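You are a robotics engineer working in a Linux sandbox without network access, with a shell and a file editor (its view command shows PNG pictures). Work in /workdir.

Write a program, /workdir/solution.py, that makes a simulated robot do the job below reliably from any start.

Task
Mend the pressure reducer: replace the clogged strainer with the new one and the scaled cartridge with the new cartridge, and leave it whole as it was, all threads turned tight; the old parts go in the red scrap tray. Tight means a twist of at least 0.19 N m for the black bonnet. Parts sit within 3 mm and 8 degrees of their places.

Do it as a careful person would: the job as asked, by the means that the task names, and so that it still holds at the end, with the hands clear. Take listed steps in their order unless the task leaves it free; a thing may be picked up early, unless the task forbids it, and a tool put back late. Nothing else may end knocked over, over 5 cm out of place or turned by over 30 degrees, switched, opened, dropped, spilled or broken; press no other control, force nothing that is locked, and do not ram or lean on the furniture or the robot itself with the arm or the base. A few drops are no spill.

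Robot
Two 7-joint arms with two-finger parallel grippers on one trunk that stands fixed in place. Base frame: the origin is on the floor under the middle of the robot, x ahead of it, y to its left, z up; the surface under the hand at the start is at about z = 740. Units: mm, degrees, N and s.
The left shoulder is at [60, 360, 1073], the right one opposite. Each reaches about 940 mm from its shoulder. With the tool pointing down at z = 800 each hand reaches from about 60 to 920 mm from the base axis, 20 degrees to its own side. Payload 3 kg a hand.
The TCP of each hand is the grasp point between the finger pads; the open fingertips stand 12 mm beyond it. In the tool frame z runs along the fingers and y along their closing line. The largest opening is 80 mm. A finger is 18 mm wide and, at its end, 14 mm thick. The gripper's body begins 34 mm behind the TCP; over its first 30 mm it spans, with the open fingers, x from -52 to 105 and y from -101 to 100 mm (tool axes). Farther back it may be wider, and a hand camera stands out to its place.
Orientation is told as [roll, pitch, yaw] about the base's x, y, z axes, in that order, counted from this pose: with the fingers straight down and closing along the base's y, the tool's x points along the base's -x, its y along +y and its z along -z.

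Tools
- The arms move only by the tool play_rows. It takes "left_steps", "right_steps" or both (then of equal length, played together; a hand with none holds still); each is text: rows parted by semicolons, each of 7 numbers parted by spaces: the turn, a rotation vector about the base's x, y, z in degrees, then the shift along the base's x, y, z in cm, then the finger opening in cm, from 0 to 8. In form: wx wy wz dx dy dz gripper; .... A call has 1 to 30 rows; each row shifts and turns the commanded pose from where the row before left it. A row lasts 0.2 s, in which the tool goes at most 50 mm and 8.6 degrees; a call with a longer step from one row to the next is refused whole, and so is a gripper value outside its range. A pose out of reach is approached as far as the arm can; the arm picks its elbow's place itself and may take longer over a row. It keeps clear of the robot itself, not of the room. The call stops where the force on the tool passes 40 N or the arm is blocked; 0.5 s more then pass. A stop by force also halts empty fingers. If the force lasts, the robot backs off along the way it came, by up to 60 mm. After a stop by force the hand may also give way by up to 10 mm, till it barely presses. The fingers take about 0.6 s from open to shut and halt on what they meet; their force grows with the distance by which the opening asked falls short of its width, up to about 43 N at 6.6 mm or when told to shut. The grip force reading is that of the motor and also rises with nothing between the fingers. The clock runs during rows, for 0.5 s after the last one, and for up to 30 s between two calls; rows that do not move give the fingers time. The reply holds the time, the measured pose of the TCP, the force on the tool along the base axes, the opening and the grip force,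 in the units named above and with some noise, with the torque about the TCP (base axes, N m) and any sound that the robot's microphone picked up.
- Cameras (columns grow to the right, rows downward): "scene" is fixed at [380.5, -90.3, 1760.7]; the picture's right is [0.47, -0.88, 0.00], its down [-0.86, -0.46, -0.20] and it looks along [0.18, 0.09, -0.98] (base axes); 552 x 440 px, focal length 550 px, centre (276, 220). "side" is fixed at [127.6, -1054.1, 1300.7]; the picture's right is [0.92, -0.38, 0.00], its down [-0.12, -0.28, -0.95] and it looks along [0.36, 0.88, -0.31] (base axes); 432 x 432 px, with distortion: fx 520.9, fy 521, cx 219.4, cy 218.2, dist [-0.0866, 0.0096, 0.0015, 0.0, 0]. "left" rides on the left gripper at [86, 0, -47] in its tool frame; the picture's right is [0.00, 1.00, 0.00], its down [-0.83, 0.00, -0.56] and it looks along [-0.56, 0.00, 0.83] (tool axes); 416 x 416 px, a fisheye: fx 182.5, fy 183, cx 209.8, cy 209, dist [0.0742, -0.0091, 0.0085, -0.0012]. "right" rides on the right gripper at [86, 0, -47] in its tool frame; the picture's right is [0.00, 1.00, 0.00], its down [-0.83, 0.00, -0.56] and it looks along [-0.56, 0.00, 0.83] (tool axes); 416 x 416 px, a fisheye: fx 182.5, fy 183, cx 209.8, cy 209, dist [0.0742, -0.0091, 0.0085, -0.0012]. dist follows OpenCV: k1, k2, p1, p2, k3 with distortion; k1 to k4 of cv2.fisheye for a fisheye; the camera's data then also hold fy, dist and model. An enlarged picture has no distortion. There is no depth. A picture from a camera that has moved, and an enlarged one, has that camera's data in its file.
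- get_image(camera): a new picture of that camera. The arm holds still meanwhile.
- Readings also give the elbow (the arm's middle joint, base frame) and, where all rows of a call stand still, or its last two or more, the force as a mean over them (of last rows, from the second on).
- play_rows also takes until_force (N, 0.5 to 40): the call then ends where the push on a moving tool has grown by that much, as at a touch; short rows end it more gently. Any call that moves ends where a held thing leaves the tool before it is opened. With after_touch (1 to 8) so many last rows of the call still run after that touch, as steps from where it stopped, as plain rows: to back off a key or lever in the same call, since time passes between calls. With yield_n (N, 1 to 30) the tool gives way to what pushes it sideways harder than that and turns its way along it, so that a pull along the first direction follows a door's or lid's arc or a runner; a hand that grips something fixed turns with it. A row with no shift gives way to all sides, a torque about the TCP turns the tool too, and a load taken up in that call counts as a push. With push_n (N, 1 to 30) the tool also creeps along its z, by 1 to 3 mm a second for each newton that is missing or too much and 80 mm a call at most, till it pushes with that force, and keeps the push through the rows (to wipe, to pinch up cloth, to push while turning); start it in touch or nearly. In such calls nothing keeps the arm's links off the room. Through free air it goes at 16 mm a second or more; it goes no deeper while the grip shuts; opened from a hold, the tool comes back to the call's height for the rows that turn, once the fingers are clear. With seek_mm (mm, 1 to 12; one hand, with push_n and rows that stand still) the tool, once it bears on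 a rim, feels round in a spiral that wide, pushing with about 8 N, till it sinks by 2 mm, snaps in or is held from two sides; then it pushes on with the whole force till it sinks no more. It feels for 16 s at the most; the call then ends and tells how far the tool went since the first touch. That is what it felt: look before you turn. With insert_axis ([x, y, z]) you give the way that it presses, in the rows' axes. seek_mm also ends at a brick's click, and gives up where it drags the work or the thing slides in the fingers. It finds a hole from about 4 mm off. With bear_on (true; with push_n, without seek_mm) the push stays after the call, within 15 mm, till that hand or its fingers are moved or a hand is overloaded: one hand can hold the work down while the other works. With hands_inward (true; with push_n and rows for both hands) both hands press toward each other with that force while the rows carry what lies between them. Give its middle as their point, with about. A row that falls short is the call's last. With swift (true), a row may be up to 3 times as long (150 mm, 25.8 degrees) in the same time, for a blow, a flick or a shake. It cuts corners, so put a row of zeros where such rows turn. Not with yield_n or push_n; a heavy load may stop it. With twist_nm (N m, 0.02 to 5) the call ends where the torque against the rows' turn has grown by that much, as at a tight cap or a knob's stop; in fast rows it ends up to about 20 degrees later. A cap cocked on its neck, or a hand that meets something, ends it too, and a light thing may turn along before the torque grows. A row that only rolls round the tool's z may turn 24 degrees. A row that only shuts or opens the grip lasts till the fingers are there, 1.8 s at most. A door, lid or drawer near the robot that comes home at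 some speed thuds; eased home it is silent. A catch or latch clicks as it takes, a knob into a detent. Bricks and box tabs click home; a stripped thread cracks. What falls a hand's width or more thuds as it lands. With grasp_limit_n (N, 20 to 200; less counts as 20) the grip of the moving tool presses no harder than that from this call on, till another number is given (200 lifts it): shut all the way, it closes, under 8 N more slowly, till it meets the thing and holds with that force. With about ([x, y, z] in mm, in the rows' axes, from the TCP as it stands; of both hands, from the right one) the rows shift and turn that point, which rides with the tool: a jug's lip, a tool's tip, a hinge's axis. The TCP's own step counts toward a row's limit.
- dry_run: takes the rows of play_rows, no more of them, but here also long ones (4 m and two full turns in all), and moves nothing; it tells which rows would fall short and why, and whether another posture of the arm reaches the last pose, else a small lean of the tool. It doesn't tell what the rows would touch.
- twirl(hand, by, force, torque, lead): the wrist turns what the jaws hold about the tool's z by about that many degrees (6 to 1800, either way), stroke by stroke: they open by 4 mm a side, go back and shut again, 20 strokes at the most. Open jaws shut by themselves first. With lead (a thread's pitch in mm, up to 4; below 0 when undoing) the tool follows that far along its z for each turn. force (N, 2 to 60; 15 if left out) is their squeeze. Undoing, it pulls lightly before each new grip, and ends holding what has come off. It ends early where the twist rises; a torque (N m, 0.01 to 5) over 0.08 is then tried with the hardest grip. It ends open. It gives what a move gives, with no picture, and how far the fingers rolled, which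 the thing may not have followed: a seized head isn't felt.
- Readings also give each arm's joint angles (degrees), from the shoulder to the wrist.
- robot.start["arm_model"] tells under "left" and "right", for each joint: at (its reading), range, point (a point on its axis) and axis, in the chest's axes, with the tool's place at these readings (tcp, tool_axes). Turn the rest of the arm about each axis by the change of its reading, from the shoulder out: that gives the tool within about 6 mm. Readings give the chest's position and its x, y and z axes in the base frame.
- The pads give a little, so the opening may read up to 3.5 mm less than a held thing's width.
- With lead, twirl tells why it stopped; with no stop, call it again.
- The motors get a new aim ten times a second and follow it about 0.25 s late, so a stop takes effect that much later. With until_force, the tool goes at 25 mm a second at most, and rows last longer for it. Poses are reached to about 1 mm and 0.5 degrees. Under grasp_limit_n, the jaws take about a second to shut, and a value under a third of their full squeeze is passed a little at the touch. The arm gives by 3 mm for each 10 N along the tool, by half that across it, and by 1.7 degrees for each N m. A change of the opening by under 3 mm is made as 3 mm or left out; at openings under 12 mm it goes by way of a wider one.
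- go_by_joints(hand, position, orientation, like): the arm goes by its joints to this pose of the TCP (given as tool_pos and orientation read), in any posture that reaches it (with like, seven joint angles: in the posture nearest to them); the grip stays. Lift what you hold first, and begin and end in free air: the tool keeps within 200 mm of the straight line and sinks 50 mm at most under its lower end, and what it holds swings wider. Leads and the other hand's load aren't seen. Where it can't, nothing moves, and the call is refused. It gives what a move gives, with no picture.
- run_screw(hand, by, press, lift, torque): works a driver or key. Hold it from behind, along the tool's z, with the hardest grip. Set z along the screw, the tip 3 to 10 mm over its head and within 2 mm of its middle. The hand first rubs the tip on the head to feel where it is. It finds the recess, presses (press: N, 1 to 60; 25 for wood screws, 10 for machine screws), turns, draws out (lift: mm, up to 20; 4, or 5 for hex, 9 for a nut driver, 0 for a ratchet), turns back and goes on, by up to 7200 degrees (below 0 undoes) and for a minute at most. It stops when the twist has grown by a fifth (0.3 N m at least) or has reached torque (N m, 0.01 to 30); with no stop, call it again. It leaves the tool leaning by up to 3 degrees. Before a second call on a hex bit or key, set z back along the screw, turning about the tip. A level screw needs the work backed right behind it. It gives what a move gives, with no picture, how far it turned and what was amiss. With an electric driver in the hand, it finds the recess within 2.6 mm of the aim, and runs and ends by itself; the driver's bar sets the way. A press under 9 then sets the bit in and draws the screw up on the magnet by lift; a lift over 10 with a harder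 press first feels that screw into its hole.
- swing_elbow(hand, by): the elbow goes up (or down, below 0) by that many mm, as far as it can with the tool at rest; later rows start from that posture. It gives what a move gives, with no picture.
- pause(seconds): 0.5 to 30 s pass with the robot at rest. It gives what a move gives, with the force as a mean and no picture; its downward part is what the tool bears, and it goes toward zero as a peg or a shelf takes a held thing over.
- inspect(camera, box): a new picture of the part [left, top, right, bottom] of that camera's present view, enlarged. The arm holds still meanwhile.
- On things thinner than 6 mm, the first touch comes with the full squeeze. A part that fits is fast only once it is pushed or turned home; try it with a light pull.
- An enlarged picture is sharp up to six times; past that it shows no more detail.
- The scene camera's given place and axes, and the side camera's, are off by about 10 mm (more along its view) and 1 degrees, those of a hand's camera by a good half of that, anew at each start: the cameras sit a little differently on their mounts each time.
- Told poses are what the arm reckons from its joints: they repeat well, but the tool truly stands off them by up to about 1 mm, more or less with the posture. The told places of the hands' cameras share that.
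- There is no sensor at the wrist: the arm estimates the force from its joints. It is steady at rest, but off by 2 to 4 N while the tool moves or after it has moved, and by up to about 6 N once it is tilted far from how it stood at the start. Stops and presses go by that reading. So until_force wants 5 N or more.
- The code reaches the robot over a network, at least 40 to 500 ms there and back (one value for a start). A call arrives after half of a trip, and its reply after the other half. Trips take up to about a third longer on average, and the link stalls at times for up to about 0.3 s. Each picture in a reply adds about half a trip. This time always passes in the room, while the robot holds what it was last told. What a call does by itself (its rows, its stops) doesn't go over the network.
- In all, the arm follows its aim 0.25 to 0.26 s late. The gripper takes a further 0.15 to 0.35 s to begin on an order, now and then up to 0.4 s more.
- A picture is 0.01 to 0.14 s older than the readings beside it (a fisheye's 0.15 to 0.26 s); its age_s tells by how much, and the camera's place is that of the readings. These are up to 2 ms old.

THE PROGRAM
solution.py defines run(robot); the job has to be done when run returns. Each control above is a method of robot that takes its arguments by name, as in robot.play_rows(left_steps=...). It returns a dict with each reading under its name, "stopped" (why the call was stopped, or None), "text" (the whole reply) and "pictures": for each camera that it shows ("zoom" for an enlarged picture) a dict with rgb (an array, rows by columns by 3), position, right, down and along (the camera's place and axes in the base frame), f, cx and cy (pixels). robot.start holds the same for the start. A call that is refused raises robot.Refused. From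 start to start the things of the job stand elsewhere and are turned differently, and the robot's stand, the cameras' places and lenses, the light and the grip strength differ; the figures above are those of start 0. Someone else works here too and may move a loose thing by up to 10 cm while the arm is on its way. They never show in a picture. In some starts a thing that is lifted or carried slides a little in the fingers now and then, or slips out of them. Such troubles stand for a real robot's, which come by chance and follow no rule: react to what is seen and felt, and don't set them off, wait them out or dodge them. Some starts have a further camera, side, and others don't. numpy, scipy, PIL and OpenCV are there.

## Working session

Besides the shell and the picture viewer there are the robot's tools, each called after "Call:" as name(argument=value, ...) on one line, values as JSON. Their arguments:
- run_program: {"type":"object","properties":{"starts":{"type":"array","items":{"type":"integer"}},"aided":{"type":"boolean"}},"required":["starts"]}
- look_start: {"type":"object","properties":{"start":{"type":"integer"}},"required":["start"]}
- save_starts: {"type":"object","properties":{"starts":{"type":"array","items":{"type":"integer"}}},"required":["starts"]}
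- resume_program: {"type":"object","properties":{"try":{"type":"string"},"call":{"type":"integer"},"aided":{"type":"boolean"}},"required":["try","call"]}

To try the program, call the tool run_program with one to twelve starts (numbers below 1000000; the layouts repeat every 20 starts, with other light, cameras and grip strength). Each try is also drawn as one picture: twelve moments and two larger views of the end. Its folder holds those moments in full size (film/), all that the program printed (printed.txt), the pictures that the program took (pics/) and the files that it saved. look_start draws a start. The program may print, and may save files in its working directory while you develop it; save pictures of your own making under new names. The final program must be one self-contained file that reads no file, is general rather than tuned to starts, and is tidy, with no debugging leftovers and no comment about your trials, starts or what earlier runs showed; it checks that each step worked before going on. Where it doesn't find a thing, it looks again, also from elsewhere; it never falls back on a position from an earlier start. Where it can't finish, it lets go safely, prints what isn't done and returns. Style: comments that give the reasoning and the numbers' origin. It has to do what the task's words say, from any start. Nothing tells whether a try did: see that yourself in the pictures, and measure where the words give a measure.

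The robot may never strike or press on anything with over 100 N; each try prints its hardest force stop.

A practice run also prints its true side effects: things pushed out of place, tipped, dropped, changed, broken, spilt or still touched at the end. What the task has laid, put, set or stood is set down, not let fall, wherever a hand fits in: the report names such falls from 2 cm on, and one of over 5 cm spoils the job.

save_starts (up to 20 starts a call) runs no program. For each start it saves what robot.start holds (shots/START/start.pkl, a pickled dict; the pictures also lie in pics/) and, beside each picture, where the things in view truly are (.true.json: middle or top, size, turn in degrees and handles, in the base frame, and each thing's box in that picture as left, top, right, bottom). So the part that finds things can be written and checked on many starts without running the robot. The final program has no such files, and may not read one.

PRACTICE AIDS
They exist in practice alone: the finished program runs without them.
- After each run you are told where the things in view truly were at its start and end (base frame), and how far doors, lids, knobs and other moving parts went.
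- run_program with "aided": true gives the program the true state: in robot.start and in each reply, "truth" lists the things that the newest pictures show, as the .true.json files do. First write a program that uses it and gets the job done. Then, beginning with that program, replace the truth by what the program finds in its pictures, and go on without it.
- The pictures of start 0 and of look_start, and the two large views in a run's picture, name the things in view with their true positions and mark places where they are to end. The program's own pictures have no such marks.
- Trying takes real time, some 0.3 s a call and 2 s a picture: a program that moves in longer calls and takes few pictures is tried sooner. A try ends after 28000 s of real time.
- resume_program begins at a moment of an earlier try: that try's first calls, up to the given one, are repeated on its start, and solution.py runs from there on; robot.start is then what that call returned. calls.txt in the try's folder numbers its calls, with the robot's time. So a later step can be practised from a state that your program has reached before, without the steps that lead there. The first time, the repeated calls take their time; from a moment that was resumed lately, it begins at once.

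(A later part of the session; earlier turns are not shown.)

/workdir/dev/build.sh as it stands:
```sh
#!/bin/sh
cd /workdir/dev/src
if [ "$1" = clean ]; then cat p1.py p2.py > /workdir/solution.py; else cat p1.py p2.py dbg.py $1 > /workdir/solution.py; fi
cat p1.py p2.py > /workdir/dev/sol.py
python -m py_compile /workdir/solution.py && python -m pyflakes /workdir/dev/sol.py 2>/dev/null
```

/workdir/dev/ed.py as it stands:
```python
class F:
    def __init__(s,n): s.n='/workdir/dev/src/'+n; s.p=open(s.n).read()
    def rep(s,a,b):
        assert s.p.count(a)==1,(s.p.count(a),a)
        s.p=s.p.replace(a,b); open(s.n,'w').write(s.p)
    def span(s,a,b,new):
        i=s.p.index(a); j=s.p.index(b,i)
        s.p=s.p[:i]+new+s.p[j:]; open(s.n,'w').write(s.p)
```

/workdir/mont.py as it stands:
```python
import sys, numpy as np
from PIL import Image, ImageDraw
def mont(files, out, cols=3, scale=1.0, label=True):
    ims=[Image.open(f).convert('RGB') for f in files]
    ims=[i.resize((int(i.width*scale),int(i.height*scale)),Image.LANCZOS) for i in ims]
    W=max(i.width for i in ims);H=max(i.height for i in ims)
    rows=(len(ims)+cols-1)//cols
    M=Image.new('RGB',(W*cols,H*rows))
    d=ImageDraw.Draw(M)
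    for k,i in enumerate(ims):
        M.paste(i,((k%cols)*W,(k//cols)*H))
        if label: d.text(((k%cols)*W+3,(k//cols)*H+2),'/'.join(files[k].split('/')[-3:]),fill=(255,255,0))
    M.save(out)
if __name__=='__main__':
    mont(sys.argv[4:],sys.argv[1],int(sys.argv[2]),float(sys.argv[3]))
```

```bash
cd /workdir && sed -n 780,1090p dev/src/p2.py
```

```text
                arm.go(arm.aim + shift, step=3, until_force=20)
                arm.go(arm.pos - 3 * unit(shift) + 3 * UP)
                return True
        return False

    def plan_pick(self, name):
        """What to take, and how. If the hand has no room at the part, a loose one in the way goes first,
        or the part is pushed into the open. Where two pushes don't help, the nearest neighbour is cleared away."""
        pushes, self.pushes = self.pushes, 0
        if pose := self.grasp(name):
            return name, pose
        centre = self.things[name].centre
        near = sorted((math.dist(body.centre, centre), other) for other, body in self.loose().items() if other != name)
        movable = [(other, pose) for away, other in near if away < SWEEP and (pose := self.grasp(other))]
        for other, pose in movable:
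            if self.grasp(name, self.things[other]):
                return other, pose
        if (pushes < 2 or not movable) and self.shove(name):
            self.pushes = pushes + 1
            raise Trouble(f'the {name} had to be pushed into the open')
        if not movable:
            raise GiveUp(f'there is no room for the hand at the {name}')
        return movable[0]

    def pick(self, name):
        """Takes the part, or one that is in its way, after a last look from right over it."""
        self.take_arm_for(self.things[name].centre)
        name, pose = self.plan_pick(name)
        arm, body = self.arm, self.things[name]
        arm.opening = opening_for(name)
        self.travel(self.hover(body, pose.pos), pose.angles)
        self.glance()
        if not self.measure(name, tilt=3 if body.upright else 6):
            self.lose(name)
            raise Trouble('it is not where it was')
        body = self.things[name]
        alike = [other for other in grasps(name, body, arm.mirror) if np.linalg.norm(other.angles - pose.angles) < 8]
        if not (pose := next(ranked(alike, self.room_for(body), fingers_for(name)), [0, None])[1]):
            raise Trouble('it needs another grasp')
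        arm.go([*pose.pos[:2], arm.aim[2]], pose.angles)
        if arm.go(pose.pos, step=4, until_force=8):
            if arm.pos[2] > pose.pos[2] + 2.5:
                self.lose(name)
                raise Trouble('the fingers met something')
            arm.go(arm.pos + 1.2 * UP, pose.angles)
        x, y, z = ((body.skin(1) - pose.pos) @ attitude(pose.angles)).T
        self.width = 2 * abs(y[(abs(x) < 9) & (abs(z - PAD) < 9)]).max(initial=0)
        arm.grip(0)
        self.held, self.fit_grip = name, self.things.pop(name).upright and arm is self.right
        self.in_hand = body.carried(arm.rot.T, -arm.pos @ arm.rot)
        if name in REVERSIBLE and self.in_hand.axis[2] > 0:
            self.in_hand = self.in_hand.reversed()
        if not self.gripping():
            raise Trouble('the fingers missed it')

    def bring_over(self, pose):
        """Carries the held part over that pose, to 12 mm above all that is under it there."""
        over = max(0, self.room().rise(self.held_at(pose).skin(23))[1])
        self.travel(pose.pos + UP * (over + 12), pose.angles)

    def lower(self, point, tilt=0):
        """Lowers the held part onto that point until it touches. Gives how far short it ended."""
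        arm = self.arm
        self.measure_held()
        pos, angles, _ = min(self.placings(point, tilt), key=lambda pose: abs(pose.angles[2] - arm.aim_angles[2]))
        pos = pos + arm.aim - arm.pos
        arm.go([*pos[:2], arm.aim[2] - 5], angles, step=4)
        # At 7.5 mm a second the stop comes within 2 mm, or 6 N, of the touch.
        arm.go(pos - 1.5 * UP, step=1.5, until_force=6)
        return self.height_over(point)

    def height_over(self, point):
        body = self.measure_held()
        return body.centre[2] - body.solid.rest(body.axis) - point[2]

    def release(self):
        """Takes the load off, lets go, rises, and looks how the part stands."""
        arm, name, body = self.arm, self.held, self.carried()
        arm.go([*arm.aim[:2], max(arm.aim[2], arm.pos[2]) + 0.4])
        arm.grip(opening_for(name))
        self.held, self.things[name] = None, Body(body.solid, body.foot) if body.tilt < TIPPING else body.toppled()
        arm.rise(self.hover(body, arm.aim)[2])
        if not self.measure(name, (7, 7, 7), 6):
            self.lose(name)

    def park(self):
        """Stands the held part on the mat. If it is held too much askew for that, it is laid down."""
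        name, best = self.held, self.held_at(self.placings(self.bench.centre)[0])
        tilt = best.toppled().tilt if best.tilt > TIPPING else 0
        for demand in self.demands(tilt):
            if place := self.parking_place(tilt, *demand):
                break
        else:
            raise Trouble(f'there is no room for the {name} on the mat')
        spot, pose = place
        self.bring_over(pose)
        self.glance()
        if self.lower(spot, tilt) > 6:
            self.bench.clutter |= np.linalg.norm(self.bench.ground - spot, axis=-1) < 15
            raise Trouble('it met something on the way down')
        self.release()
        if not self.is_done('take off', name):
            self.spurned.append(spot)

    def scrap(self):
        """Stands the held part in the tray, after a look whether that is still in its place."""
        bench = self.bench
        # If the other part lies in the way, this one is laid on top of it.
        for over, end in itertools.product((0, 20, 40), bench.tray_ends()):
            if pose := self.choose(self.placings(end + UP * over), self.room(), self.setting_shape()):
                break
        else:
            raise GiveUp(f'there is no room for the {self.held} in the tray')
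        self.bring_over(pose._replace(pos=pose.pos + UP * TRAY_HEIGHT))
        before = bench.tray_ends()
        self.find_tray()
        if max(min(math.dist(end, old) for old in before) for end in bench.tray_ends()) > 5:
            raise Trouble('the tray has been moved')
        self.glance()
        self.bring_over(pose)
        if self.lower(end) > over + 15:
            raise Trouble('it met something on the way down')
        self.release()

    def fit(self):
        """Sets the held part in its seat; the bonnet on its thread."""
        name, arm = self.held, self.arm
        part, target = PARTS[name], self.seated(name, THREAD_LENGTH * (name == 'bonnet'))
        if pose := self.choose(self.placings(target.foot), self.room_for(target), fingers_for(name)):
            self.bring_over(pose)
            # What guides it is seen from the same posture as the part, so the arm's own error drops out.
            self.measure(part.onto, (3, 3, 3), 1)
            guide = self.things[part.onto]
            seat = np.array([*(guide.foot + guide.axis * guide.solid.height)[:2], target.foot[2]])
            short = self.lower(seat)
            if short > part.doubt:
                arm.play([[0] * 6] * 5, push_n=5, seek_mm=2.5, insert_axis=[0, 0, -1])
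                short = self.height_over(seat)
            if short <= part.doubt:
                self.release()
                return
        print(f'{name}: it does not go home as it is held')
        self.park()

    def on_thread(self, body):
        highest = self.seated('bonnet', THREAD_LENGTH + PARTS['bonnet'].doubt)
        return self.in_valve(body) and body.tilt < 5 and body.foot[2] < highest.foot[2]

    def holds_on_thread(self):
        return self.held == 'bonnet' and self.on_thread(self.carried())

    def regrip(self, yaw, opening, **options):
        """Lets go of the bonnet, turns the hand back round it to that yaw, and closes to that opening."""
        arm = self.arm
        arm.grip(self.width + 12)
        arm.go(angles=[0, 0, arm.aim_angles[2]])
        arm.go(angles=[0, 0, yaw], swing=22)
        arm.grip(opening, **options)

    def unscrew(self):
        """Turns the bonnet out as far as its height asks for; a light pull then tells that it is free."""
        arm = self.arm
        loose = self.seated('bonnet', THREAD_LENGTH).foot[2]
        for _ in range(3):
            goal = arm.aim[2] + max(loose - self.measure_held().foot[2], 0) + 0.4
            while arm.aim[2] < goal:
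                self.regrip(YAWS[0], 0)
                arm.go(arm.aim + UP * THREAD_PITCH * np.ptp(YAWS) / 360, [0, 0, YAWS[-1]], swing=15)
            pos, angles = arm.aim, arm.aim_angles
            if not arm.go(pos + 10 * UP, step=2, until_force=10):
                return
            arm.go(pos, angles)
        raise GiveUp('the bonnet does not come off')

    def take_off(self):
        if self.holds_on_thread():
            self.unscrew()
        self.park()

    def feel_twist(self):
        """The twist that the bonnet bears. It is reckoned from the joints, so it counts from that of the
        open hand; and it sags each time the pads slip, so three readings in seven have to reach it."""
        arm, twists = self.arm, []
        self.regrip(96, self.width + 12)
        arm.go(angles=[0, 0, 90], swing=3)
        idle = arm.torque[2]
        arm.grip(0)
        for yaw in range(84, 47, -6):
            arm.go(angles=[0, 0, yaw], swing=3)
            twists.append(arm.torque[2] - idle)
        return sorted(twists)[-3]

    def tighten(self):
        """Turns the bonnet home, in half turns: the thread takes seven, and as many again are allowed.

        Under a squeeze of 28 N the pads slip at 0.6 N m and so spare the thread. The twist reading
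        strays by 0.3 N m, so it only counts once the bonnet is seen to sit on its shoulder and to sink no
        more: a half turn lowers a loose one by 1 mm, and the camera tells that to 0.2 mm. It then has
        to bear 0.25 N m, a third more than the task asks.
        """
        arm, home, before = self.arm, self.seated('bonnet').foot[2], math.inf
        hold = arm.aim[2] - self.carried().foot[2]
        for _ in range(14):
            self.regrip(140, 0, grasp_limit_n=28)
            foot = self.measure_held().foot[2]
            if foot < home + 1.5 and before - foot < 0.35 and (twist := self.feel_twist()) > 0.25:
                print(f'The bonnet sinks no more and bears a twist of {twist:.2f} N m.')
                self.tight = True
                self.release()
                return
            before = foot
            arm.go([*arm.aim[:2], max(foot - THREAD_PITCH / 2, home) + hold], [0, 0, -40], swing=12)
        raise GiveUp('the bonnet does not turn tight')

    # The whole

    def is_done(self, verb, name):
        """Whether the part was last seen as that step leaves it."""
        body = self.things.get(name)
        if body is None:
            return False
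        if verb == 'take off':
            return body.upright and not self.in_valve(body)
        if verb == 'scrap':
            return self.in_tray(body)
        if name == 'bonnet':
            return self.on_thread(body) and (self.tight or verb == 'fit')
        off = body.foot - self.seated(name).foot
        return abs(off[2]) < PARTS[name].doubt and np.linalg.norm(off[:2]) < 4 and body.tilt < 7

    def undone(self):
        steps = SCRAP + REBUILD if self.emptied else TAKE_OFF + SCRAP
        return [step for step in steps if not self.is_done(*step)] + ([] if self.emptied else REBUILD)

    def recover(self):
        """After a trouble: opens fingers that hold nothing or can't lift it, and rises."""
        arm = self.arm
        arm.read(self.robot.pause(seconds=2))
        if self.held and (not self.gripping() or self.holds_on_thread()):
            self.lost[self.held], self.fallen, self.held = self.carried(), self.held, None
        if not self.held:
            arm.grip(min(80, max(arm.opening, arm.gap + 20)))
        arm.rise(arm.aim[2] + 30, step=8)

    def work_through(self, steps):
        """Works on the first step that isn't done, or has come undone, till all are; with 20 goes to spare."""
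        doing = {'take off': self.take_off, 'scrap': self.scrap, 'fit': self.fit, 'tighten': self.tighten}
        troubled = False
        for _ in range(len(steps) + 21):
            try:
                if troubled:
                    troubled = False
                    self.recover()
                self.arm.unwind()
                self.find_lost()
                verb, name = next((step for step in steps if not self.is_done(*step)), (None, None))
                if verb is None:
                    return
                if not self.held:
                    self.pick(name)
                # A part that lay, or was only in the way, is first stood on the mat.
                doing[verb]() if self.held == name and self.fit_grip else self.park()
                self.doubted.clear()
            except Trouble as trouble:
                print(f'Trouble: {trouble}')
                troubled = True
        raise GiveUp('it keeps going wrong')

    def mend(self):
        for _ in range(4):
            try:
                self.survey()
                break
            except Trouble as trouble:
                print(f'Trouble: {trouble}')
        else:
            raise GiveUp('the bench could not be mapped')
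        self.work_through(TAKE_OFF + SCRAP)
        self.emptied = True
        self.work_through(REBUILD)
        for name in OLD:
            self.recheck(name)
        self.work_through(SCRAP)

    def withdraw(self):
        """Sets down what the hand still holds, on the mat or else right where it is, and lifts the hand clear."""
        arm, hitches = self.arm, (Trouble, GiveUp, self.robot.Refused)
        with contextlib.suppress(*hitches):
            if self.held and self.gripping() and not self.holds_on_thread():
                self.park()
        with contextlib.suppress(*hitches):
            if self.held and self.gripping():
                arm.go([*arm.aim[:2], self.bench.level + 12], step=2, until_force=6)
        with contextlib.suppress(*hitches):
            if self.held:
                arm.grip(80)
            arm.rise(NOMINAL_BENCH + 300)


def run(robot):
    job = Job(robot)
    try:
        job.mend()
        print('Done.')
    except Exception as reason:   # whatever it was, the hand must not be left holding a part
        print(f'Stopped: {reason}. Not done:', ', '.join(f'{verb} the {name}' for verb, name in job.undone()))
    job.withdraw()
```

```bash
cd /workdir/dev && python - <<'E'
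from ed import F
f=F('p2.py')
f.rep("with 20 goes to spare","with 30 goes to spare")
f.rep("len(steps) + 21","len(steps) + 31")
E
cd /workdir && dev/build.sh clean; awk 'length>120' solution.py; grep -n "goes to spare" -A4 solution.py; python -m pyflakes solution.py 2>&1 | head; cp solution.py dev/clean_049.py; python -c "import solution"
```

```text
1669:        """Works on the first step that isn't done, or has come undone, till all are; with 30 goes to spare."""
1670-        doing = {'take off': self.take_off, 'scrap': self.scrap, 'fit': self.fit, 'tighten': self.tighten}
1671-        troubled = False
1672-        for _ in range(len(steps) + 31):
1673-            try:
python3.13: No module named pyflakes
```

Call:
run_program(starts=[3000,3001,3002,3003,3004,3005,3006,3007,3008,3009], aided=false)

```text
start 3000: the program ran to its end; ended at 706 s after 446 calls; force stops 0; side effects: none; picture: runs/049_start3000/film.png
truly, at the start (base frame, mm): new strainer middle [639.0, -149.0, 759.0], turned -178.0 degrees; new cartridge middle [613.0, 0.0, 769.0], turned 73.0 degrees; black bonnet middle [535.0, -35.0, 857.0], turned -90.0 degrees; scrap top [481.0, 180.0, 744.0], turned -75.0 degrees; long cut tube middle [640.0, 260.0, 754.0], turned 0.0 degrees; long cut tube middle [592.0, 260.0, 754.0], turned 0.0 degrees; long cut tube middle [688.0, 260.0, 754.0], turned 0.0 degrees; red-handled ball valve middle [504.0, 349.0, 765.0], turned -84.0 degrees; red scrap tray middle [481.0, 180.0, 754.0], turned -75.0 degrees; bright copper tee middle [447.0, 286.0, 749.0], turned 175.0 degrees
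truly, at the end (base frame, mm): new strainer middle [535.0, -35.0, 803.0], turned -178.0 degrees; new cartridge middle [535.0, -34.0, 818.0], turned 73.0 degrees; black bonnet middle [535.0, -35.0, 857.0], turned 91.0 degrees; clogged strainer middle [459.0, 174.0, 763.0], turned -165.0 degrees; scaled cartridge middle [506.0, 186.0, 773.0], turned -90.0 degrees; scrap top [481.0, 180.0, 744.0], turned -75.0 degrees; red scrap tray middle [481.0, 180.0, 754.0], turned -75.0 degrees; bright copper tee middle [447.0, 286.0, 749.0], turned 175.0 degrees; long cut tube middle [592.0, 260.0, 754.0], turned 0.0 degrees; red-handled ball valve middle [504.0, 349.0, 765.0], turned -84.0 degrees; long cut tube middle [640.0, 260.0, 754.0], turned 0.0 degrees; bright end cap middle [452.0, 395.0, 747.0], turned 90.0 degrees; long cut tube middle [688.0, 260.0, 754.0], turned 0.0 degrees; bright end cap middle [444.0, 450.0, 747.0], turned 90.0 degrees; blue-handled ball valve middle [484.0, 562.0, 765.0], turned -98.0 degrees; bright end cap middle [450.0, 505.0, 747.0], turned 90.0 degrees
The bonnet sinks no more and bears a twist of 0.67 N m.
Done.

start 3001: the program ran to its end; ended at 812 s after 517 calls; force stops 0; side effects: none; picture: runs/049_start3001/film.png
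truly, at the start (base frame, mm): new strainer middle [481.0, -183.0, 759.0], turned 10.0 degrees; new cartridge middle [585.0, -136.0, 769.0], turned -48.0 degrees; black bonnet middle [485.0, -35.0, 857.0], turned -90.0 degrees; scrap top [421.0, 159.0, 744.0], turned -109.0 degrees; long cut tube middle [590.0, 260.0, 754.0], turned 0.0 degrees; long cut tube middle [542.0, 260.0, 754.0], turned 0.0 degrees; long cut tube middle [638.0, 260.0, 754.0], turned 0.0 degrees; red-handled ball valve middle [454.0, 349.0, 765.0], turned -84.0 degrees; bright copper tee middle [397.0, 286.0, 749.0], turned 175.0 degrees; red scrap tray middle [421.0, 159.0, 754.0], turned -109.0 degrees; bright end cap middle [402.0, 395.0, 747.0], turned 90.0 degrees; bright copper elbow middle [468.0, 456.0, 749.0], turned 155.0 degrees; riser leaflet middle [849.0, 450.0, 873.0], turned -90.0 degrees
truly, at the end (base frame, mm): new strainer middle [485.0, -35.0, 803.0], turned 9.0 degrees; new cartridge middle [485.0, -34.0, 818.0], turned -48.0 degrees; black bonnet middle [485.0, -35.0, 857.0], turned 93.0 degrees; clogged strainer middle [445.0, 152.0, 763.0], turned -105.0 degrees; scaled cartridge middle [400.0, 168.0, 773.0], turned -90.0 degrees; scrap top [421.0, 159.0, 744.0], turned -109.0 degrees; red scrap tray middle [421.0, 159.0, 754.0], turned -109.0 degrees; long cut tube middle [542.0, 260.0, 754.0], turned 0.0 degrees; bright copper tee middle [397.0, 286.0, 749.0], turned 175.0 degrees; long cut tube middle [590.0, 260.0, 754.0], turned 0.0 degrees; red-handled ball valve middle [454.0, 349.0, 765.0], turned -84.0 degrees; long cut tube middle [638.0, 260.0, 754.0], turned 0.0 degrees; bright end cap middle [402.0, 395.0, 747.0], turned 90.0 degrees; blue-handled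 ball valve middle [434.0, 562.0, 765.0], turned -98.0 degrees; bright end cap middle [400.0, 505.0, 747.0], turned 90.0 degrees; bright end cap middle [394.0, 450.0, 747.0], turned 90.0 degrees
Trouble: stopped in row 9 (right hand): the held thing left the tool
The bonnet sinks no more and bears a twist of 0.46 N m.
Done.

start 3002: the program ran to its end; ended at 767 s after 472 calls; force stops 0; side effects: none; picture: runs/049_start3002/film.png
truly, at the start (base frame, mm): new strainer middle [450.0, -10.0, 759.0], turned 8.0 degrees; new cartridge middle [617.0, -148.0, 769.0], turned 52.0 degrees; black bonnet middle [535.0, -35.0, 857.0], turned -90.0 degrees; scrap top [464.0, 152.0, 744.0], turned -99.0 degrees; pressure reducer leaflet middle [828.0, -24.0, 873.0], turned -96.0 degrees; long cut tube middle [640.0, 260.0, 754.0], turned 0.0 degrees; long cut tube middle [592.0, 260.0, 754.0], turned 0.0 degrees; long cut tube middle [688.0, 260.0, 754.0], turned 0.0 degrees; red-handled ball valve middle [504.0, 349.0, 765.0], turned -84.0 degrees
truly, at the end (base frame, mm): new strainer middle [535.0, -35.0, 803.0], turned 9.0 degrees; new cartridge middle [536.0, -35.0, 818.0], turned 52.0 degrees; black bonnet middle [535.0, -35.0, 857.0], turned 49.0 degrees; clogged strainer middle [488.0, 149.0, 763.0], turned -90.0 degrees; scaled cartridge middle [443.0, 155.0, 773.0], turned -90.0 degrees; scrap top [465.0, 152.0, 744.0], turned -99.0 degrees; red scrap tray middle [465.0, 152.0, 754.0], turned -99.0 degrees; bright copper tee middle [447.0, 286.0, 749.0], turned 175.0 degrees; long cut tube middle [592.0, 260.0, 754.0], turned 0.0 degrees; red-handled ball valve middle [504.0, 349.0, 765.0], turned -84.0 degrees; long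 cut tube middle [640.0, 260.0, 754.0], turned 0.0 degrees; long cut tube middle [688.0, 260.0, 754.0], turned 0.0 degrees; bright end cap middle [452.0, 395.0, 747.0], turned 90.0 degrees; blue-handled ball valve middle [484.0, 562.0, 765.0], turned -98.0 degrees; bright end cap middle [444.0, 450.0, 747.0], turned 90.0 degrees; bright end cap middle [450.0, 505.0, 747.0], turned 90.0 degrees
The bonnet sinks no more and bears a twist of 0.45 N m.
Done.

start 3003: the program ran to its end; ended at 700 s after 442 calls; force stops 0; side effects: none; picture: runs/049_start3003/film.png
truly, at the start (base frame, mm): new strainer middle [568.0, -181.0, 759.0], turned 88.0 degrees; new cartridge middle [695.0, -132.0, 769.0], turned 8.0 degrees; black bonnet middle [535.0, -35.0, 857.0], turned -90.0 degrees; scrap top [487.0, 174.0, 744.0], turned -54.0 degrees; long cut tube middle [592.0, 260.0, 754.0], turned 0.0 degrees; long cut tube middle [640.0, 260.0, 754.0], turned 0.0 degrees; red scrap tray middle [487.0, 174.0, 754.0], turned -54.0 degrees; red-handled ball valve middle [504.0, 349.0, 765.0], turned -84.0 degrees; long cut tube middle [688.0, 260.0, 754.0], turned 0.0 degrees; bright copper tee middle [447.0, 286.0, 749.0], turned 175.0 degrees; bright end cap middle [452.0, 395.0, 747.0], turned 90.0 degrees; bright copper elbow middle [518.0, 456.0, 749.0], turned 155.0 degrees
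truly, at the end (base frame, mm): new strainer middle [535.0, -36.0, 803.0], turned 88.0 degrees; new cartridge middle [535.0, -36.0, 818.0], turned 8.0 degrees; black bonnet middle [535.0, -35.0, 857.0], turned 92.0 degrees; clogged strainer middle [467.0, 159.0, 763.0], turned -45.0 degrees; scaled cartridge middle [507.0, 188.0, 773.0], turned -90.0 degrees; scrap top [487.0, 174.0, 744.0], turned -54.0 degrees; red scrap tray middle [487.0, 174.0, 754.0], turned -54.0 degrees; bright copper tee middle [447.0, 286.0, 749.0], turned 175.0 degrees; long cut tube middle [592.0, 260.0, 754.0], turned 0.0 degrees; red-handled ball valve middle [504.0, 349.0, 765.0], turned -84.0 degrees; long cut tube middle [640.0, 260.0, 754.0], turned 0.0 degrees; bright end cap middle [452.0, 395.0, 747.0], turned 90.0 degrees; long cut tube middle [688.0, 260.0, 754.0], turned 0.0 degrees; blue-handled ball valve middle [484.0, 562.0, 765.0], turned -98.0 degrees; bright end cap middle [444.0, 450.0, 747.0], turned 90.0 degrees; bright end cap middle [450.0, 505.0, 747.0], turned 90.0 degrees
The bonnet sinks no more and bears a twist of 0.46 N m.
Done.

start 3004: the program ran to its end; ended at 748 s after 443 calls; force stops 0; side effects: none; picture: runs/049_start3004/film.png
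truly, at the start (base frame, mm): new strainer middle [457.0, -12.0, 759.0], turned -73.0 degrees; new cartridge middle [439.0, -93.0, 769.0], turned 178.0 degrees; black bonnet middle [535.0, 15.0, 857.0], turned -90.0 degrees; scrap top [667.0, 31.0, 744.0], turned 124.0 degrees; long cut tube middle [592.0, 310.0, 754.0], turned 0.0 degrees; red-handled ball valve middle [504.0, 399.0, 765.0], turned -84.0 degrees; long cut tube middle [640.0, 310.0, 754.0], turned 0.0 degrees; long cut tube middle [688.0, 310.0, 754.0], turned 0.0 degrees; bright copper tee middle [447.0, 336.0, 749.0], turned 175.0 degrees; bright end cap middle [452.0, 445.0, 747.0], turned 90.0 degrees; bright copper elbow middle [517.0, 506.0, 749.0], turned 155.0 degrees; bright end cap middle [444.0, 500.0, 747.0], turned 90.0 degrees; blue soldering case middle [745.0, -470.0, 759.0], turned -90.0 degrees; bright end cap middle [450.0, 555.0, 747.0], turned 90.0 degrees; red scrap tray middle [667.0, 31.0, 754.0], turned 124.0 degrees
truly, at the end (base frame, mm): new strainer middle [535.0, 15.0, 803.0], turned -72.0 degrees; new cartridge middle [535.0, 16.0, 818.0], turned 178.0 degrees; black bonnet middle [535.0, 15.0, 857.0], turned 94.0 degrees; clogged strainer middle [646.0, 18.0, 763.0], turned -89.0 degrees; scaled cartridge middle [686.0, 43.0, 773.0], turned -90.0 degrees; scrap top [667.0, 31.0, 744.0], turned 124.0 degrees; red scrap tray middle [667.0, 31.0, 754.0], turned 124.0 degrees; pressure reducer leaflet middle [866.0, 19.0, 873.0], turned -90.0 degrees; bright end cap middle [444.0, 500.0, 747.0], turned 90.0 degrees; bright end cap middle [452.0, 445.0, 747.0], turned 90.0 degrees; red-handled ball valve middle [504.0, 399.0, 765.0], turned -84.0 degrees; long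 cut tube middle [640.0, 310.0, 754.0], turned 0.0 degrees; bright end cap middle [450.0, 555.0, 747.0], turned 90.0 degrees; long cut tube middle [688.0, 310.0, 754.0], turned 0.0 degrees; long cut tube middle [592.0, 310.0, 754.0], turned 0.0 degrees; blue-handled ball valve middle [484.0, 612.0, 765.0], turned -98.0 degrees
The bonnet sinks no more and bears a twist of 0.52 N m.
Done.

start 3005: the program ran to its end; ended at 693 s after 447 calls; force stops 0; side effects: none; picture: runs/049_start3005/film.png
truly, at the start (base frame, mm): new strainer middle [583.0, -110.0, 759.0], turned 55.0 degrees; new cartridge middle [654.0, -17.0, 769.0], turned 164.0 degrees; black bonnet middle [485.0, -35.0, 857.0], turned -90.0 degrees; scrap top [554.0, 120.0, 744.0], turned -108.0 degrees; long cut tube middle [542.0, 260.0, 754.0], turned 0.0 degrees; red scrap tray middle [554.0, 120.0, 754.0], turned -108.0 degrees; long cut tube middle [590.0, 260.0, 754.0], turned 0.0 degrees; red-handled ball valve middle [454.0, 349.0, 765.0], turned -84.0 degrees; long cut tube middle [638.0, 260.0, 754.0], turned 0.0 degrees; bright copper tee middle [397.0, 286.0, 749.0], turned 175.0 degrees
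truly, at the end (base frame, mm): new strainer middle [486.0, -35.0, 803.0], turned 55.0 degrees; new cartridge middle [485.0, -35.0, 818.0], turned 164.0 degrees; black bonnet middle [485.0, -35.0, 857.0], turned 33.0 degrees; clogged strainer middle [530.0, 126.0, 763.0], turned -74.0 degrees; scaled cartridge middle [577.0, 113.0, 773.0], turned -90.0 degrees; scrap top [554.0, 120.0, 744.0], turned -108.0 degrees; red scrap tray middle [554.0, 120.0, 754.0], turned -108.0 degrees; long cut tube middle [542.0, 260.0, 754.0], turned 0.0 degrees; long cut tube middle [590.0, 260.0, 754.0], turned 0.0 degrees; long cut tube middle [638.0, 260.0, 754.0], turned 0.0 degrees; bright copper tee middle [397.0, 286.0, 749.0], turned 175.0 degrees; red-handled ball valve middle [454.0, 349.0, 765.0], turned -84.0 degrees; blue-handled ball valve middle [434.0, 562.0, 765.0], turned -98.0 degrees; bright end cap middle [400.0, 505.0, 747.0], turned 90.0 degrees; bright end cap middle [394.0, 450.0, 747.0], turned 90.0 degrees; pressure reducer leaflet middle [850.0, -23.0, 873.0], turned -101.0 degrees
The bonnet sinks no more and bears a twist of 0.68 N m.
Done.

start 3006: the program ran to its end; ended at 865 s after 433 calls; force stops 0; side effects: pv strainer on the floor; picture: runs/049_start3006/film.png
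truly, at the start (base frame, mm): new strainer middle [457.0, -44.0, 759.0], turned 60.0 degrees; new cartridge middle [646.0, -158.0, 769.0], turned -4.0 degrees; black bonnet middle [585.0, 15.0, 857.0], turned -90.0 degrees; scrap top [534.0, 195.0, 744.0], turned -101.0 degrees; red-handled ball valve middle [554.0, 399.0, 765.0], turned -84.0 degrees; long cut tube middle [642.0, 310.0, 754.0], turned 0.0 degrees; bright copper tee middle [497.0, 336.0, 749.0], turned 175.0 degrees; long cut tube middle [690.0, 310.0, 754.0], turned 0.0 degrees; bright end cap middle [502.0, 445.0, 747.0], turned 90.0 degrees; red scrap tray middle [534.0, 195.0, 754.0], turned -101.0 degrees; long cut tube middle [738.0, 310.0, 754.0], turned 0.0 degrees; bright copper elbow middle [568.0, 506.0, 749.0], turned 155.0 degrees; bright end cap middle [494.0, 500.0, 747.0], turned 90.0 degrees; bright end cap middle [500.0, 555.0, 747.0], turned 90.0 degrees
truly, at the end (base frame, mm): new strainer middle [576.0, -863.0, 17.0], turned 58.0 degrees; new cartridge middle [646.0, -158.0, 769.0], turned -4.0 degrees; yellow slip ring middle [505.0, -145.0, 744.0], turned -54.0 degrees; red valve spring middle [713.0, -130.0, 760.0], turned -150.0 degrees; brass spring plate middle [554.0, -112.0, 751.0], turned 150.0 degrees; black bonnet middle [681.0, -48.0, 791.0], turned -119.0 degrees; clogged strainer middle [560.0, 189.0, 763.0], turned -89.0 degrees; scaled cartridge middle [511.0, 198.0, 773.0], turned -90.0 degrees; scrap top [534.0, 195.0, 744.0], turned -101.0 degrees; riser leaflet middle [949.0, 500.0, 873.0], turned -90.0 degrees; long cut tube middle [738.0, 310.0, 754.0], turned 0.0 degrees; long cut tube middle [690.0, 310.0, 754.0], turned 0.0 degrees; long cut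 tube middle [642.0, 310.0, 754.0], turned 0.0 degrees; red-handled ball valve middle [554.0, 399.0, 765.0], turned -84.0 degrees; bright copper elbow middle [568.0, 506.0, 749.0], turned 155.0 degrees; short cut tube middle [656.0, 672.0, 768.0], turned 90.0 degrees
Trouble: the spring plate may have been moved
Trouble: stopped in row 7 (right hand): the held thing left the tool
Stopped: the new strainer is nowhere to be seen. Not done: fit the new strainer, fit the new cartridge, fit the slip ring, fit the spring, fit the spring plate, fit the bonnet, tighten the bonnet

start 3007: the program ran to its end; ended at 757 s after 442 calls; force stops 0; side effects: none; picture: runs/049_start3007/film.png
truly, at the start (base frame, mm): new strainer middle [438.0, -47.0, 759.0], turned -24.0 degrees; new cartridge middle [447.0, -186.0, 769.0], turned 124.0 degrees; black bonnet middle [535.0, -135.0, 857.0], turned -90.0 degrees; scrap top [691.0, -122.0, 744.0], turned -10.0 degrees; red-handled ball valve middle [504.0, 249.0, 765.0], turned -84.0 degrees; long cut tube middle [592.0, 160.0, 754.0], turned 0.0 degrees; bright copper tee middle [447.0, 186.0, 749.0], turned 175.0 degrees; long cut tube middle [640.0, 160.0, 754.0], turned 0.0 degrees; long cut tube middle [688.0, 160.0, 754.0], turned 0.0 degrees; bright end cap middle [452.0, 295.0, 747.0], turned 90.0 degrees; bright copper elbow middle [518.0, 356.0, 749.0], turned 155.0 degrees; bright end cap middle [444.0, 350.0, 747.0], turned 90.0 degrees
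truly, at the end (base frame, mm): new strainer middle [535.0, -136.0, 803.0], turned -25.0 degrees; new cartridge middle [534.0, -136.0, 818.0], turned 124.0 degrees; black bonnet middle [535.0, -135.0, 857.0], turned 93.0 degrees; clogged strainer middle [687.0, -146.0, 763.0], turned -90.0 degrees; scaled cartridge middle [694.0, -98.0, 773.0], turned -90.0 degrees; scrap top [691.0, -122.0, 744.0], turned -10.0 degrees; red scrap tray middle [691.0, -122.0, 754.0], turned -10.0 degrees; pressure reducer leaflet middle [911.0, -125.0, 873.0], turned -79.0 degrees; blue-handled ball valve middle [484.0, 462.0, 765.0], turned -98.0 degrees; medium cut tube middle [558.0, 522.0, 778.0], turned 90.0 degrees; bright copper tee middle [457.0, 534.0, 749.0], turned -172.0 degrees; bright end cap middle [450.0, 405.0, 747.0], turned 90.0 degrees; long cut tube middle [688.0, 160.0, 754.0], turned 0.0 degrees; long cut tube middle [640.0, 160.0, 754.0], turned 0.0 degrees; bright end cap middle [444.0, 350.0, 747.0], turned 90.0 degrees; long cut tube middle [592.0, 160.0, 754.0], turned 0.0 degrees
The bonnet sinks no more and bears a twist of 0.52 N m.
Done.

start 3008: the program ran to its end; ended at 784 s after 465 calls; force stops 0; side effects: none; picture: runs/049_start3008/film.png
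truly, at the start (base frame, mm): new strainer middle [425.0, -87.0, 759.0], turned -178.0 degrees; new cartridge middle [549.0, -234.0, 769.0], turned 153.0 degrees; black bonnet middle [535.0, -85.0, 857.0], turned -90.0 degrees; scrap top [491.0, 93.0, 744.0], turned -86.0 degrees; long cut tube middle [640.0, 210.0, 754.0], turned 0.0 degrees; long cut tube middle [592.0, 210.0, 754.0], turned 0.0 degrees; long cut tube middle [688.0, 210.0, 754.0], turned 0.0 degrees; red-handled ball valve middle [504.0, 299.0, 765.0], turned -84.0 degrees; red scrap tray middle [491.0, 93.0, 754.0], turned -86.0 degrees; bright copper tee middle [447.0, 236.0, 749.0], turned 175.0 degrees
truly, at the end (base frame, mm): new strainer middle [536.0, -85.0, 803.0], turned -178.0 degrees; new cartridge middle [536.0, -84.0, 818.0], turned 153.0 degrees; black bonnet middle [535.0, -85.0, 857.0], turned -72.0 degrees; clogged strainer middle [516.0, 93.0, 763.0], turned -90.0 degrees; scaled cartridge middle [469.0, 92.0, 773.0], turned -90.0 degrees; scrap top [491.0, 93.0, 744.0], turned -86.0 degrees; red scrap tray middle [491.0, 93.0, 754.0], turned -86.0 degrees; long cut tube middle [592.0, 210.0, 754.0], turned 0.0 degrees; bright copper tee middle [447.0, 236.0, 749.0], turned 175.0 degrees; long cut tube middle [640.0, 210.0, 754.0], turned 0.0 degrees; red-handled ball valve middle [504.0, 299.0, 765.0], turned -84.0 degrees; long cut tube middle [688.0, 210.0, 754.0], turned 0.0 degrees; bright end cap middle [452.0, 345.0, 747.0], turned 90.0 degrees; blue-handled ball valve middle [484.0, 512.0, 765.0], turned -98.0 degrees; pressure reducer leaflet middle [809.0, -82.0, 873.0], turned -107.0 degrees; bright end cap middle [450.0, 455.0, 747.0], turned 90.0 degrees
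The bonnet sinks no more and bears a twist of 0.40 N m.
Done.

start 3009: the program ran to its end; ended at 749 s after 470 calls; force stops 0; side effects: none; picture: runs/049_start3009/film.png
truly, at the start (base frame, mm): new strainer middle [586.0, 120.0, 759.0], turned -27.0 degrees; new cartridge middle [369.0, -102.0, 769.0], turned 83.0 degrees; black bonnet middle [485.0, 65.0, 857.0], turned -90.0 degrees; scrap top [482.0, 239.0, 744.0], turned -97.0 degrees; red scrap tray middle [482.0, 239.0, 754.0], turned -97.0 degrees; long cut tube middle [542.0, 360.0, 754.0], turned 0.0 degrees; red-handled ball valve middle [454.0, 449.0, 765.0], turned -84.0 degrees; long cut tube middle [590.0, 360.0, 754.0], turned 0.0 degrees; bright copper tee middle [397.0, 386.0, 749.0], turned 175.0 degrees; long cut tube middle [638.0, 360.0, 754.0], turned 0.0 degrees
truly, at the end (base frame, mm): new strainer middle [485.0, 65.0, 803.0], turned -27.0 degrees; new cartridge middle [486.0, 65.0, 818.0], turned 83.0 degrees; black bonnet middle [485.0, 65.0, 857.0], turned 47.0 degrees; clogged strainer middle [505.0, 235.0, 763.0], turned -89.0 degrees; scaled cartridge middle [458.0, 241.0, 773.0], turned -90.0 degrees; scrap top [482.0, 239.0, 744.0], turned -97.0 degrees; red scrap tray middle [482.0, 239.0, 754.0], turned -97.0 degrees; long cut tube middle [542.0, 360.0, 754.0], turned 0.0 degrees; long cut tube middle [590.0, 360.0, 754.0], turned 0.0 degrees; long cut tube middle [638.0, 360.0, 754.0], turned 0.0 degrees; bright copper tee middle [397.0, 386.0, 749.0], turned 175.0 degrees; red-handled ball valve middle [454.0, 449.0, 765.0], turned -84.0 degrees; pressure reducer leaflet middle [759.0, 46.0, 873.0], turned -95.0 degrees; bright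 end cap middle [402.0, 495.0, 747.0], turned 90.0 degrees; bright end cap middle [394.0, 550.0, 747.0], turned 90.0 degrees; bright copper elbow middle [467.0, 556.0, 749.0], turned 155.0 degrees
The bonnet sinks no more and bears a twist of 0.40 N m.
Done.
```

```bash
cd /workdir && cat runs/049_start3006/printed.txt; grep -n "left the tool" -B14 -A8 runs/049_start3006/calls.txt | cut -c1-260; ls runs/049_start3006; cat dev/drops.py; cat dev/mont.py
```

```text
Trouble: the spring plate may have been moved
Trouble: stopped in row 7 (right hand): the held thing left the tool
Stopped: the new strainer is nowhere to be seen. Not done: fit the new strainer, fit the new cartridge, fit the slip ring, fit the spring, fit the spring plate, fit the bonnet, tighten the bonnet
calls.txt
film
film.png
pics
printed.txt
solution.py
import glob,re,pickle,numpy as np
TN = {'bonnet': 'black bonnet', 'spring': 'red valve spring', 'spring plate': 'brass spring plate', 'slip ring': 'yellow slip ring','old cartridge': 'scaled cartridge', 'old strainer': 'clogged strainer', 'new strainer': 'new strainer', 'new cartridge': 'new cartridge'}
hold={'bonnet':73,'spring plate':25,'spring':39,'slip ring':14,'old cartridge':57,'new cartridge':57,'old strainer':44,'new strainer':44}
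rows=[]
for f in sorted(glob.glob('runs/*/log.txt')):
    L=open(f).read().split('\n'); c=None
    for i,l in enumerate(L):
        if 'SURVEY' in l: c=np.array(re.findall(r'-?\d+\.?\d*',l.split('SURVEY')[1])[:3],float)
        m=re.match(r'\s*([\d.]+) SLIP! ([a-z ]+) \[(.*)\]$',l)
        if m and m[2] in TN and c is not None:
            p=np.array(m[3].replace(',',' ').split(),float); end=None
            for j in range(i+1,len(L)):
                if 'found False' in L[j]: break
                if 'found True' in L[j]:
                    k=re.search(r'idn #\d+ ([a-z ]+) sc .* foot \[(.*?)\] tilt ([\d.]+)',L[j-1])
                    if k and k[1]==m[2]: end=(np.array(k[2].split(),float),float(k[3])); break
            d=p-c
            on=abs(d[0])<37+19 and abs(d[1])<97+19
            rows.append((on,d[0],m[2],d[1],d[2]-hold[m[2]],end,p,f[5:-8]))
for on in (False,True):
    R=[r for r in rows if r[0]==on]
    up=[r for r in R if r[5] and (r[5][1]<12 or r[5][1]>168)]
    print('over valve zone' if on else 'flat',len(R),'upright',len(up),'lost',[(r[2],round(r[1]),round(r[3]),round(r[4]),r[7]) for r in R if not r[5]])
    print('  toppled (name,x,y,h,moved x,y):',[(r[2][-6:],round(r[1]),round(r[3]),round(r[4]),*np.round(r[5][0]-r[6])[:2].astype(int).tolist()) for r in R if r[5] and 12<=r[5][1]<=168])
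import cv2, numpy as np, glob, sys
d,a,b=sys.argv[1],int(sys.argv[2]),int(sys.argv[3]); every=int(sys.argv[4]) if len(sys.argv)>4 else 1
fs=[f for f in sorted(glob.glob(f'/workdir/runs/{d}/pics/*.png'),key=lambda f:int(f.split('/')[-1].split('_')[0])) if '/000_' not in f]
calls=[l.split() for l in open(f'/workdir/runs/{d}/calls.txt') if l[0].isdigit()]
pc=[c for c in calls if c[3] in('get_image','inspect')]
sel=[(c,f) for c,f in zip(pc,fs) if a<=int(c[0])<=b][::every][:18]
ims=[]
for c,n in sel:
    im=cv2.resize(cv2.imread(n),(280,280)); cv2.putText(im,c[0]+' '+n.split('/')[-1],(5,15),0,0.5,(0,255,255),1); ims.append(im)
while len(ims)%6: ims.append(ims[0]*0)
cv2.imwrite('/workdir/dev/m.png',np.vstack([np.hstack(ims[k:k+6]) for k in range(0,len(ims),6)]))
```

View /workdir/runs/049_start3006/film.png

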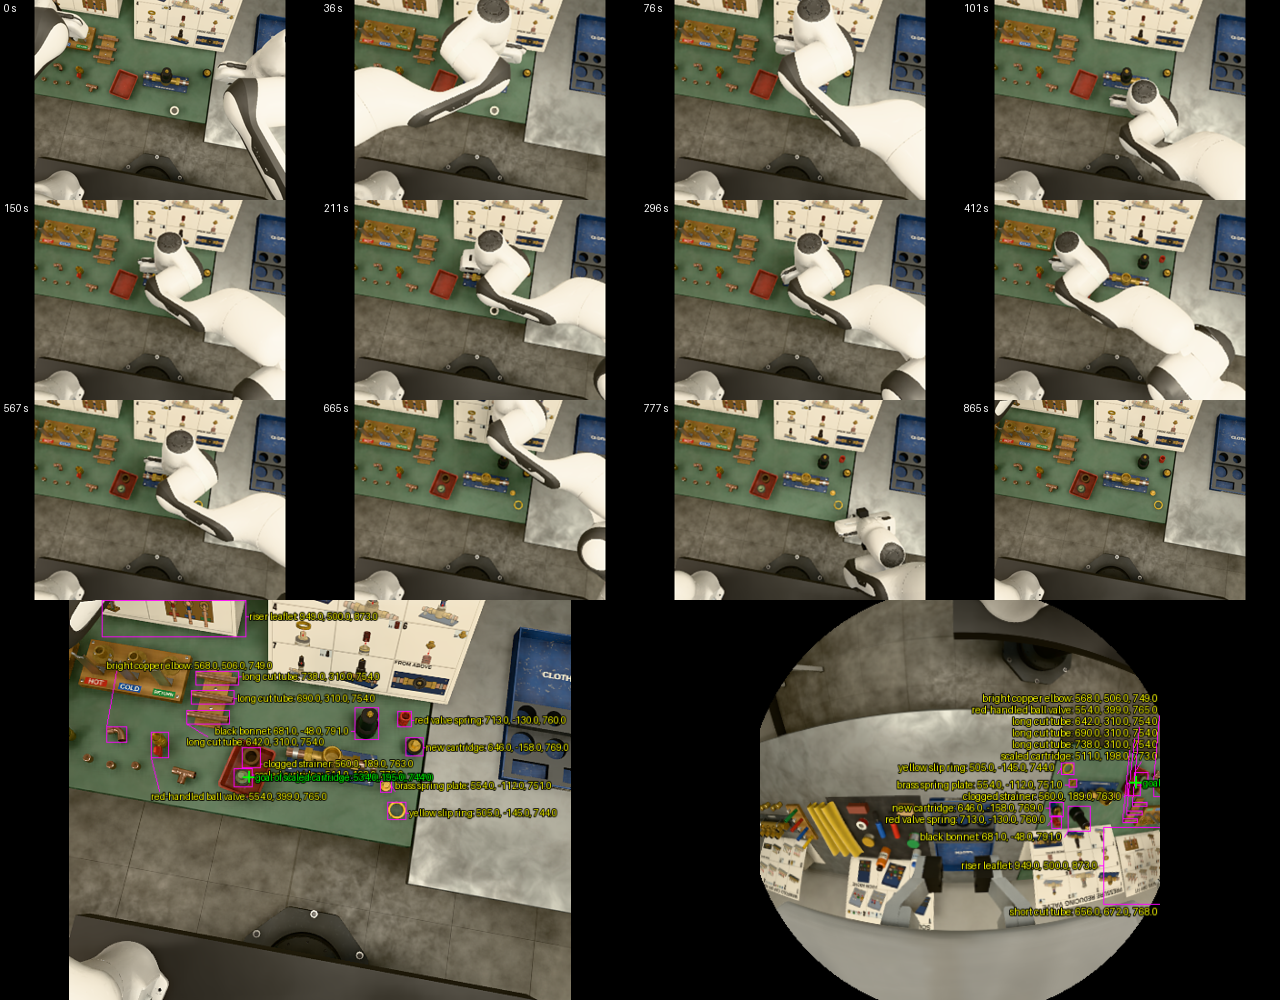

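```bash
cd /workdir && head -5 runs/049_start3006/calls.txt | cut -c1-200; awk '$2>560 && $2<680' runs/049_start3006/calls.txt | cut -c1-200 | head -90; python dev/drops.py; ls runs/049_start3006/pics | tail -70 | tr '\n' ' '
```

```text
1 2.7 s play_rows
2 5.7 s play_rows
3 6.0 s get_image
4 6.6 s inspect
5 8.5 s play_rows
300 563.5 s play_rows
301 565.1 s play_rows
302 565.4 s get_image
303 566.8 s inspect
304 569.9 s inspect
305 572.6 s inspect
306 575.6 s inspect
307 578.7 s inspect
308 581.9 s dry_run
309 584.1 s play_rows
310 584.4 s get_image
311 585.6 s inspect
312 588.7 s inspect
313 592.3 s inspect
314 595.9 s inspect
315 598.8 s inspect
316 601.8 s dry_run
317 605.3 s play_rows
318 605.6 s inspect
319 609.1 s dry_run
320 612.2 s play_rows
321 612.6 s inspect
322 615.8 s dry_run
323 619.8 s play_rows
324 620.0 s inspect
325 623.2 s dry_run
326 626.6 s play_rows
327 626.9 s inspect
328 630.4 s dry_run
329 631.6 s play_rows
330 637.2 s play_rows
331 637.7 s get_image
332 638.9 s inspect
333 642.6 s inspect
334 645.9 s inspect
335 648.4 s inspect
336 651.1 s dry_run
337 654.0 s play_rows
338 654.3 s inspect
339 656.7 s dry_run
340 658.9 s play_rows
341 659.4 s inspect
342 660.7 s dry_run
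343 662.1 s play_rows
344 665.0 s play_rows
345 665.3 s inspect
346 667.5 s dry_run
347 668.7 s play_rows
348 672.2 s play_rows
349 672.4 s inspect
350 675.9 s dry_run
flat 42 upright 25 lost [('bonnet', 40, -120, 13, '048_start2377')]
  toppled (name,x,y,h,moved x,y): [(' plate', 185, 8, 49, 5, 16), (' plate', 164, 73, 63, 1, 14), ('spring', 65, -73, 106, -33, -10), ('rainer', -32, 127, 81, -98, -74), ('tridge', 80, 8, 94, -10, 2), ('tridge', 89, 40, 14, -43, -47), ('spring', 105, 163, 43, 11, -20), (' plate', 160, -32, 104, 0, 7), ('rainer', -33, 126, 82, -109, -51), (' plate', 48, -160, 59, -1, 1), ('tridge', 79, 8, 93, 50, 4), ('tridge', 150, 33, -5, -7, -15), ('tridge', 153, 46, -6, -12, -39), ('rainer', -52, 133, 82, -51, -34), ('spring', 71, -13, 116, 10, 17), (' plate', 117, -104, 140, 96, -3)]
over valve zone 46 upright 10 lost [('old strainer', -13, 32, 83, '048_start2373'), ('new strainer', -45, 28, 84, '048_start2377')]
  toppled (name,x,y,h,moved x,y): [('p ring', -31, -49, 118, 102, 434), ('spring', 46, -101, 116, -98, -237), ('spring', 45, -70, 117, 128, -1), ('tridge', 32, 13, 92, 53, 14), ('tridge', 20, -108, 39, 35, 15), ('spring', 15, -16, 118, 146, -23), (' plate', 31, -102, 138, -2, -160), ('spring', -1, -112, 117, -51, -4), ('bonnet', 46, -74, 57, 46, -12), (' plate', 35, -55, 79, 25, -29), ('bonnet', 47, -73, 54, 49, 37), ('spring', -33, -59, 60, 8, 3), ('bonnet', 47, -74, 55, 44, 4), (' plate', 34, -54, 53, 202, -10), ('bonnet', 46, -74, 55, 82, 26), (' plate', 34, -55, 81, 118, -34), ('bonnet', 46, -74, 55, 169, 56), ('bonnet', 47, -74, 55, 55, 1), (' plate', 34, -55, 53, 17, 49), ('bonnet', 47, -74, 55, 130, 17), (' plate', 35, -59, 62, 107, -30), ('bonnet', 47, -73, 54, 39, -15), (' plate', 34, -55, 86, 18, 54), ('bonnet', 47, -73, 55, 206, 118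), ('spring', -34, -68, 60, -117, -12), ('bonnet', 47, -74, 54, 58, 37), (' plate', 35, -63, 47, 58, -12), ('spring', 36, -58, 57, 41, -38), ('bonnet', 46, -74, 54, 23, -3), (' plate', 33, -63, 81, 61, -23), ('spring', -35, -59, 60, -16, -3), (' plate', 7, -7, 145, 133, 66), ('bonnet', 19, -13, 155, 48, 115), ('rainer', 0, -88, 82, -1, -65)]
405_zoom.json 405_zoom.png 409_zoom.json 409_zoom.png 413_zoom.json 413_zoom.png 417_left.json 417_left.png 418_zoom.json 418_zoom.png 419_zoom.json 419_zoom.png 420_zoom.json 420_zoom.png 421_zoom.json 421_zoom.png 422_zoom.json 422_zoom.png 426_zoom.json 426_zoom.png 429_zoom.json 429_zoom.png 433_zoom.json 433_zoom.png 437_zoom.json 437_zoom.png 441_zoom.json 441_zoom.png 444_zoom.json 444_zoom.png 450_right.json 450_right.png 451_zoom.json 451_zoom.png 452_zoom.json 452_zoom.png 453_zoom.json 453_zoom.png 454_zoom.json 454_zoom.png 457_right.json 457_right.png 458_zoom.json 458_zoom.png 459_zoom.json 459_zoom.png 460_zoom.json 460_zoom.png 461_zoom.json 461_zoom.png 462_zoom.json 462_zoom.png 466_right.json 466_right.png 467_zoom.json 467_zoom.png 468_zoom.json 468_zoom.png 469_zoom.json 469_zoom.png 470_zoom.json 470_zoom.png 474_zoom.json 474_zoom.png 477_zoom.json 477_zoom.png 481_zoom.json 481_zoom.png 485_zoom.json 485_zoom.png 
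```

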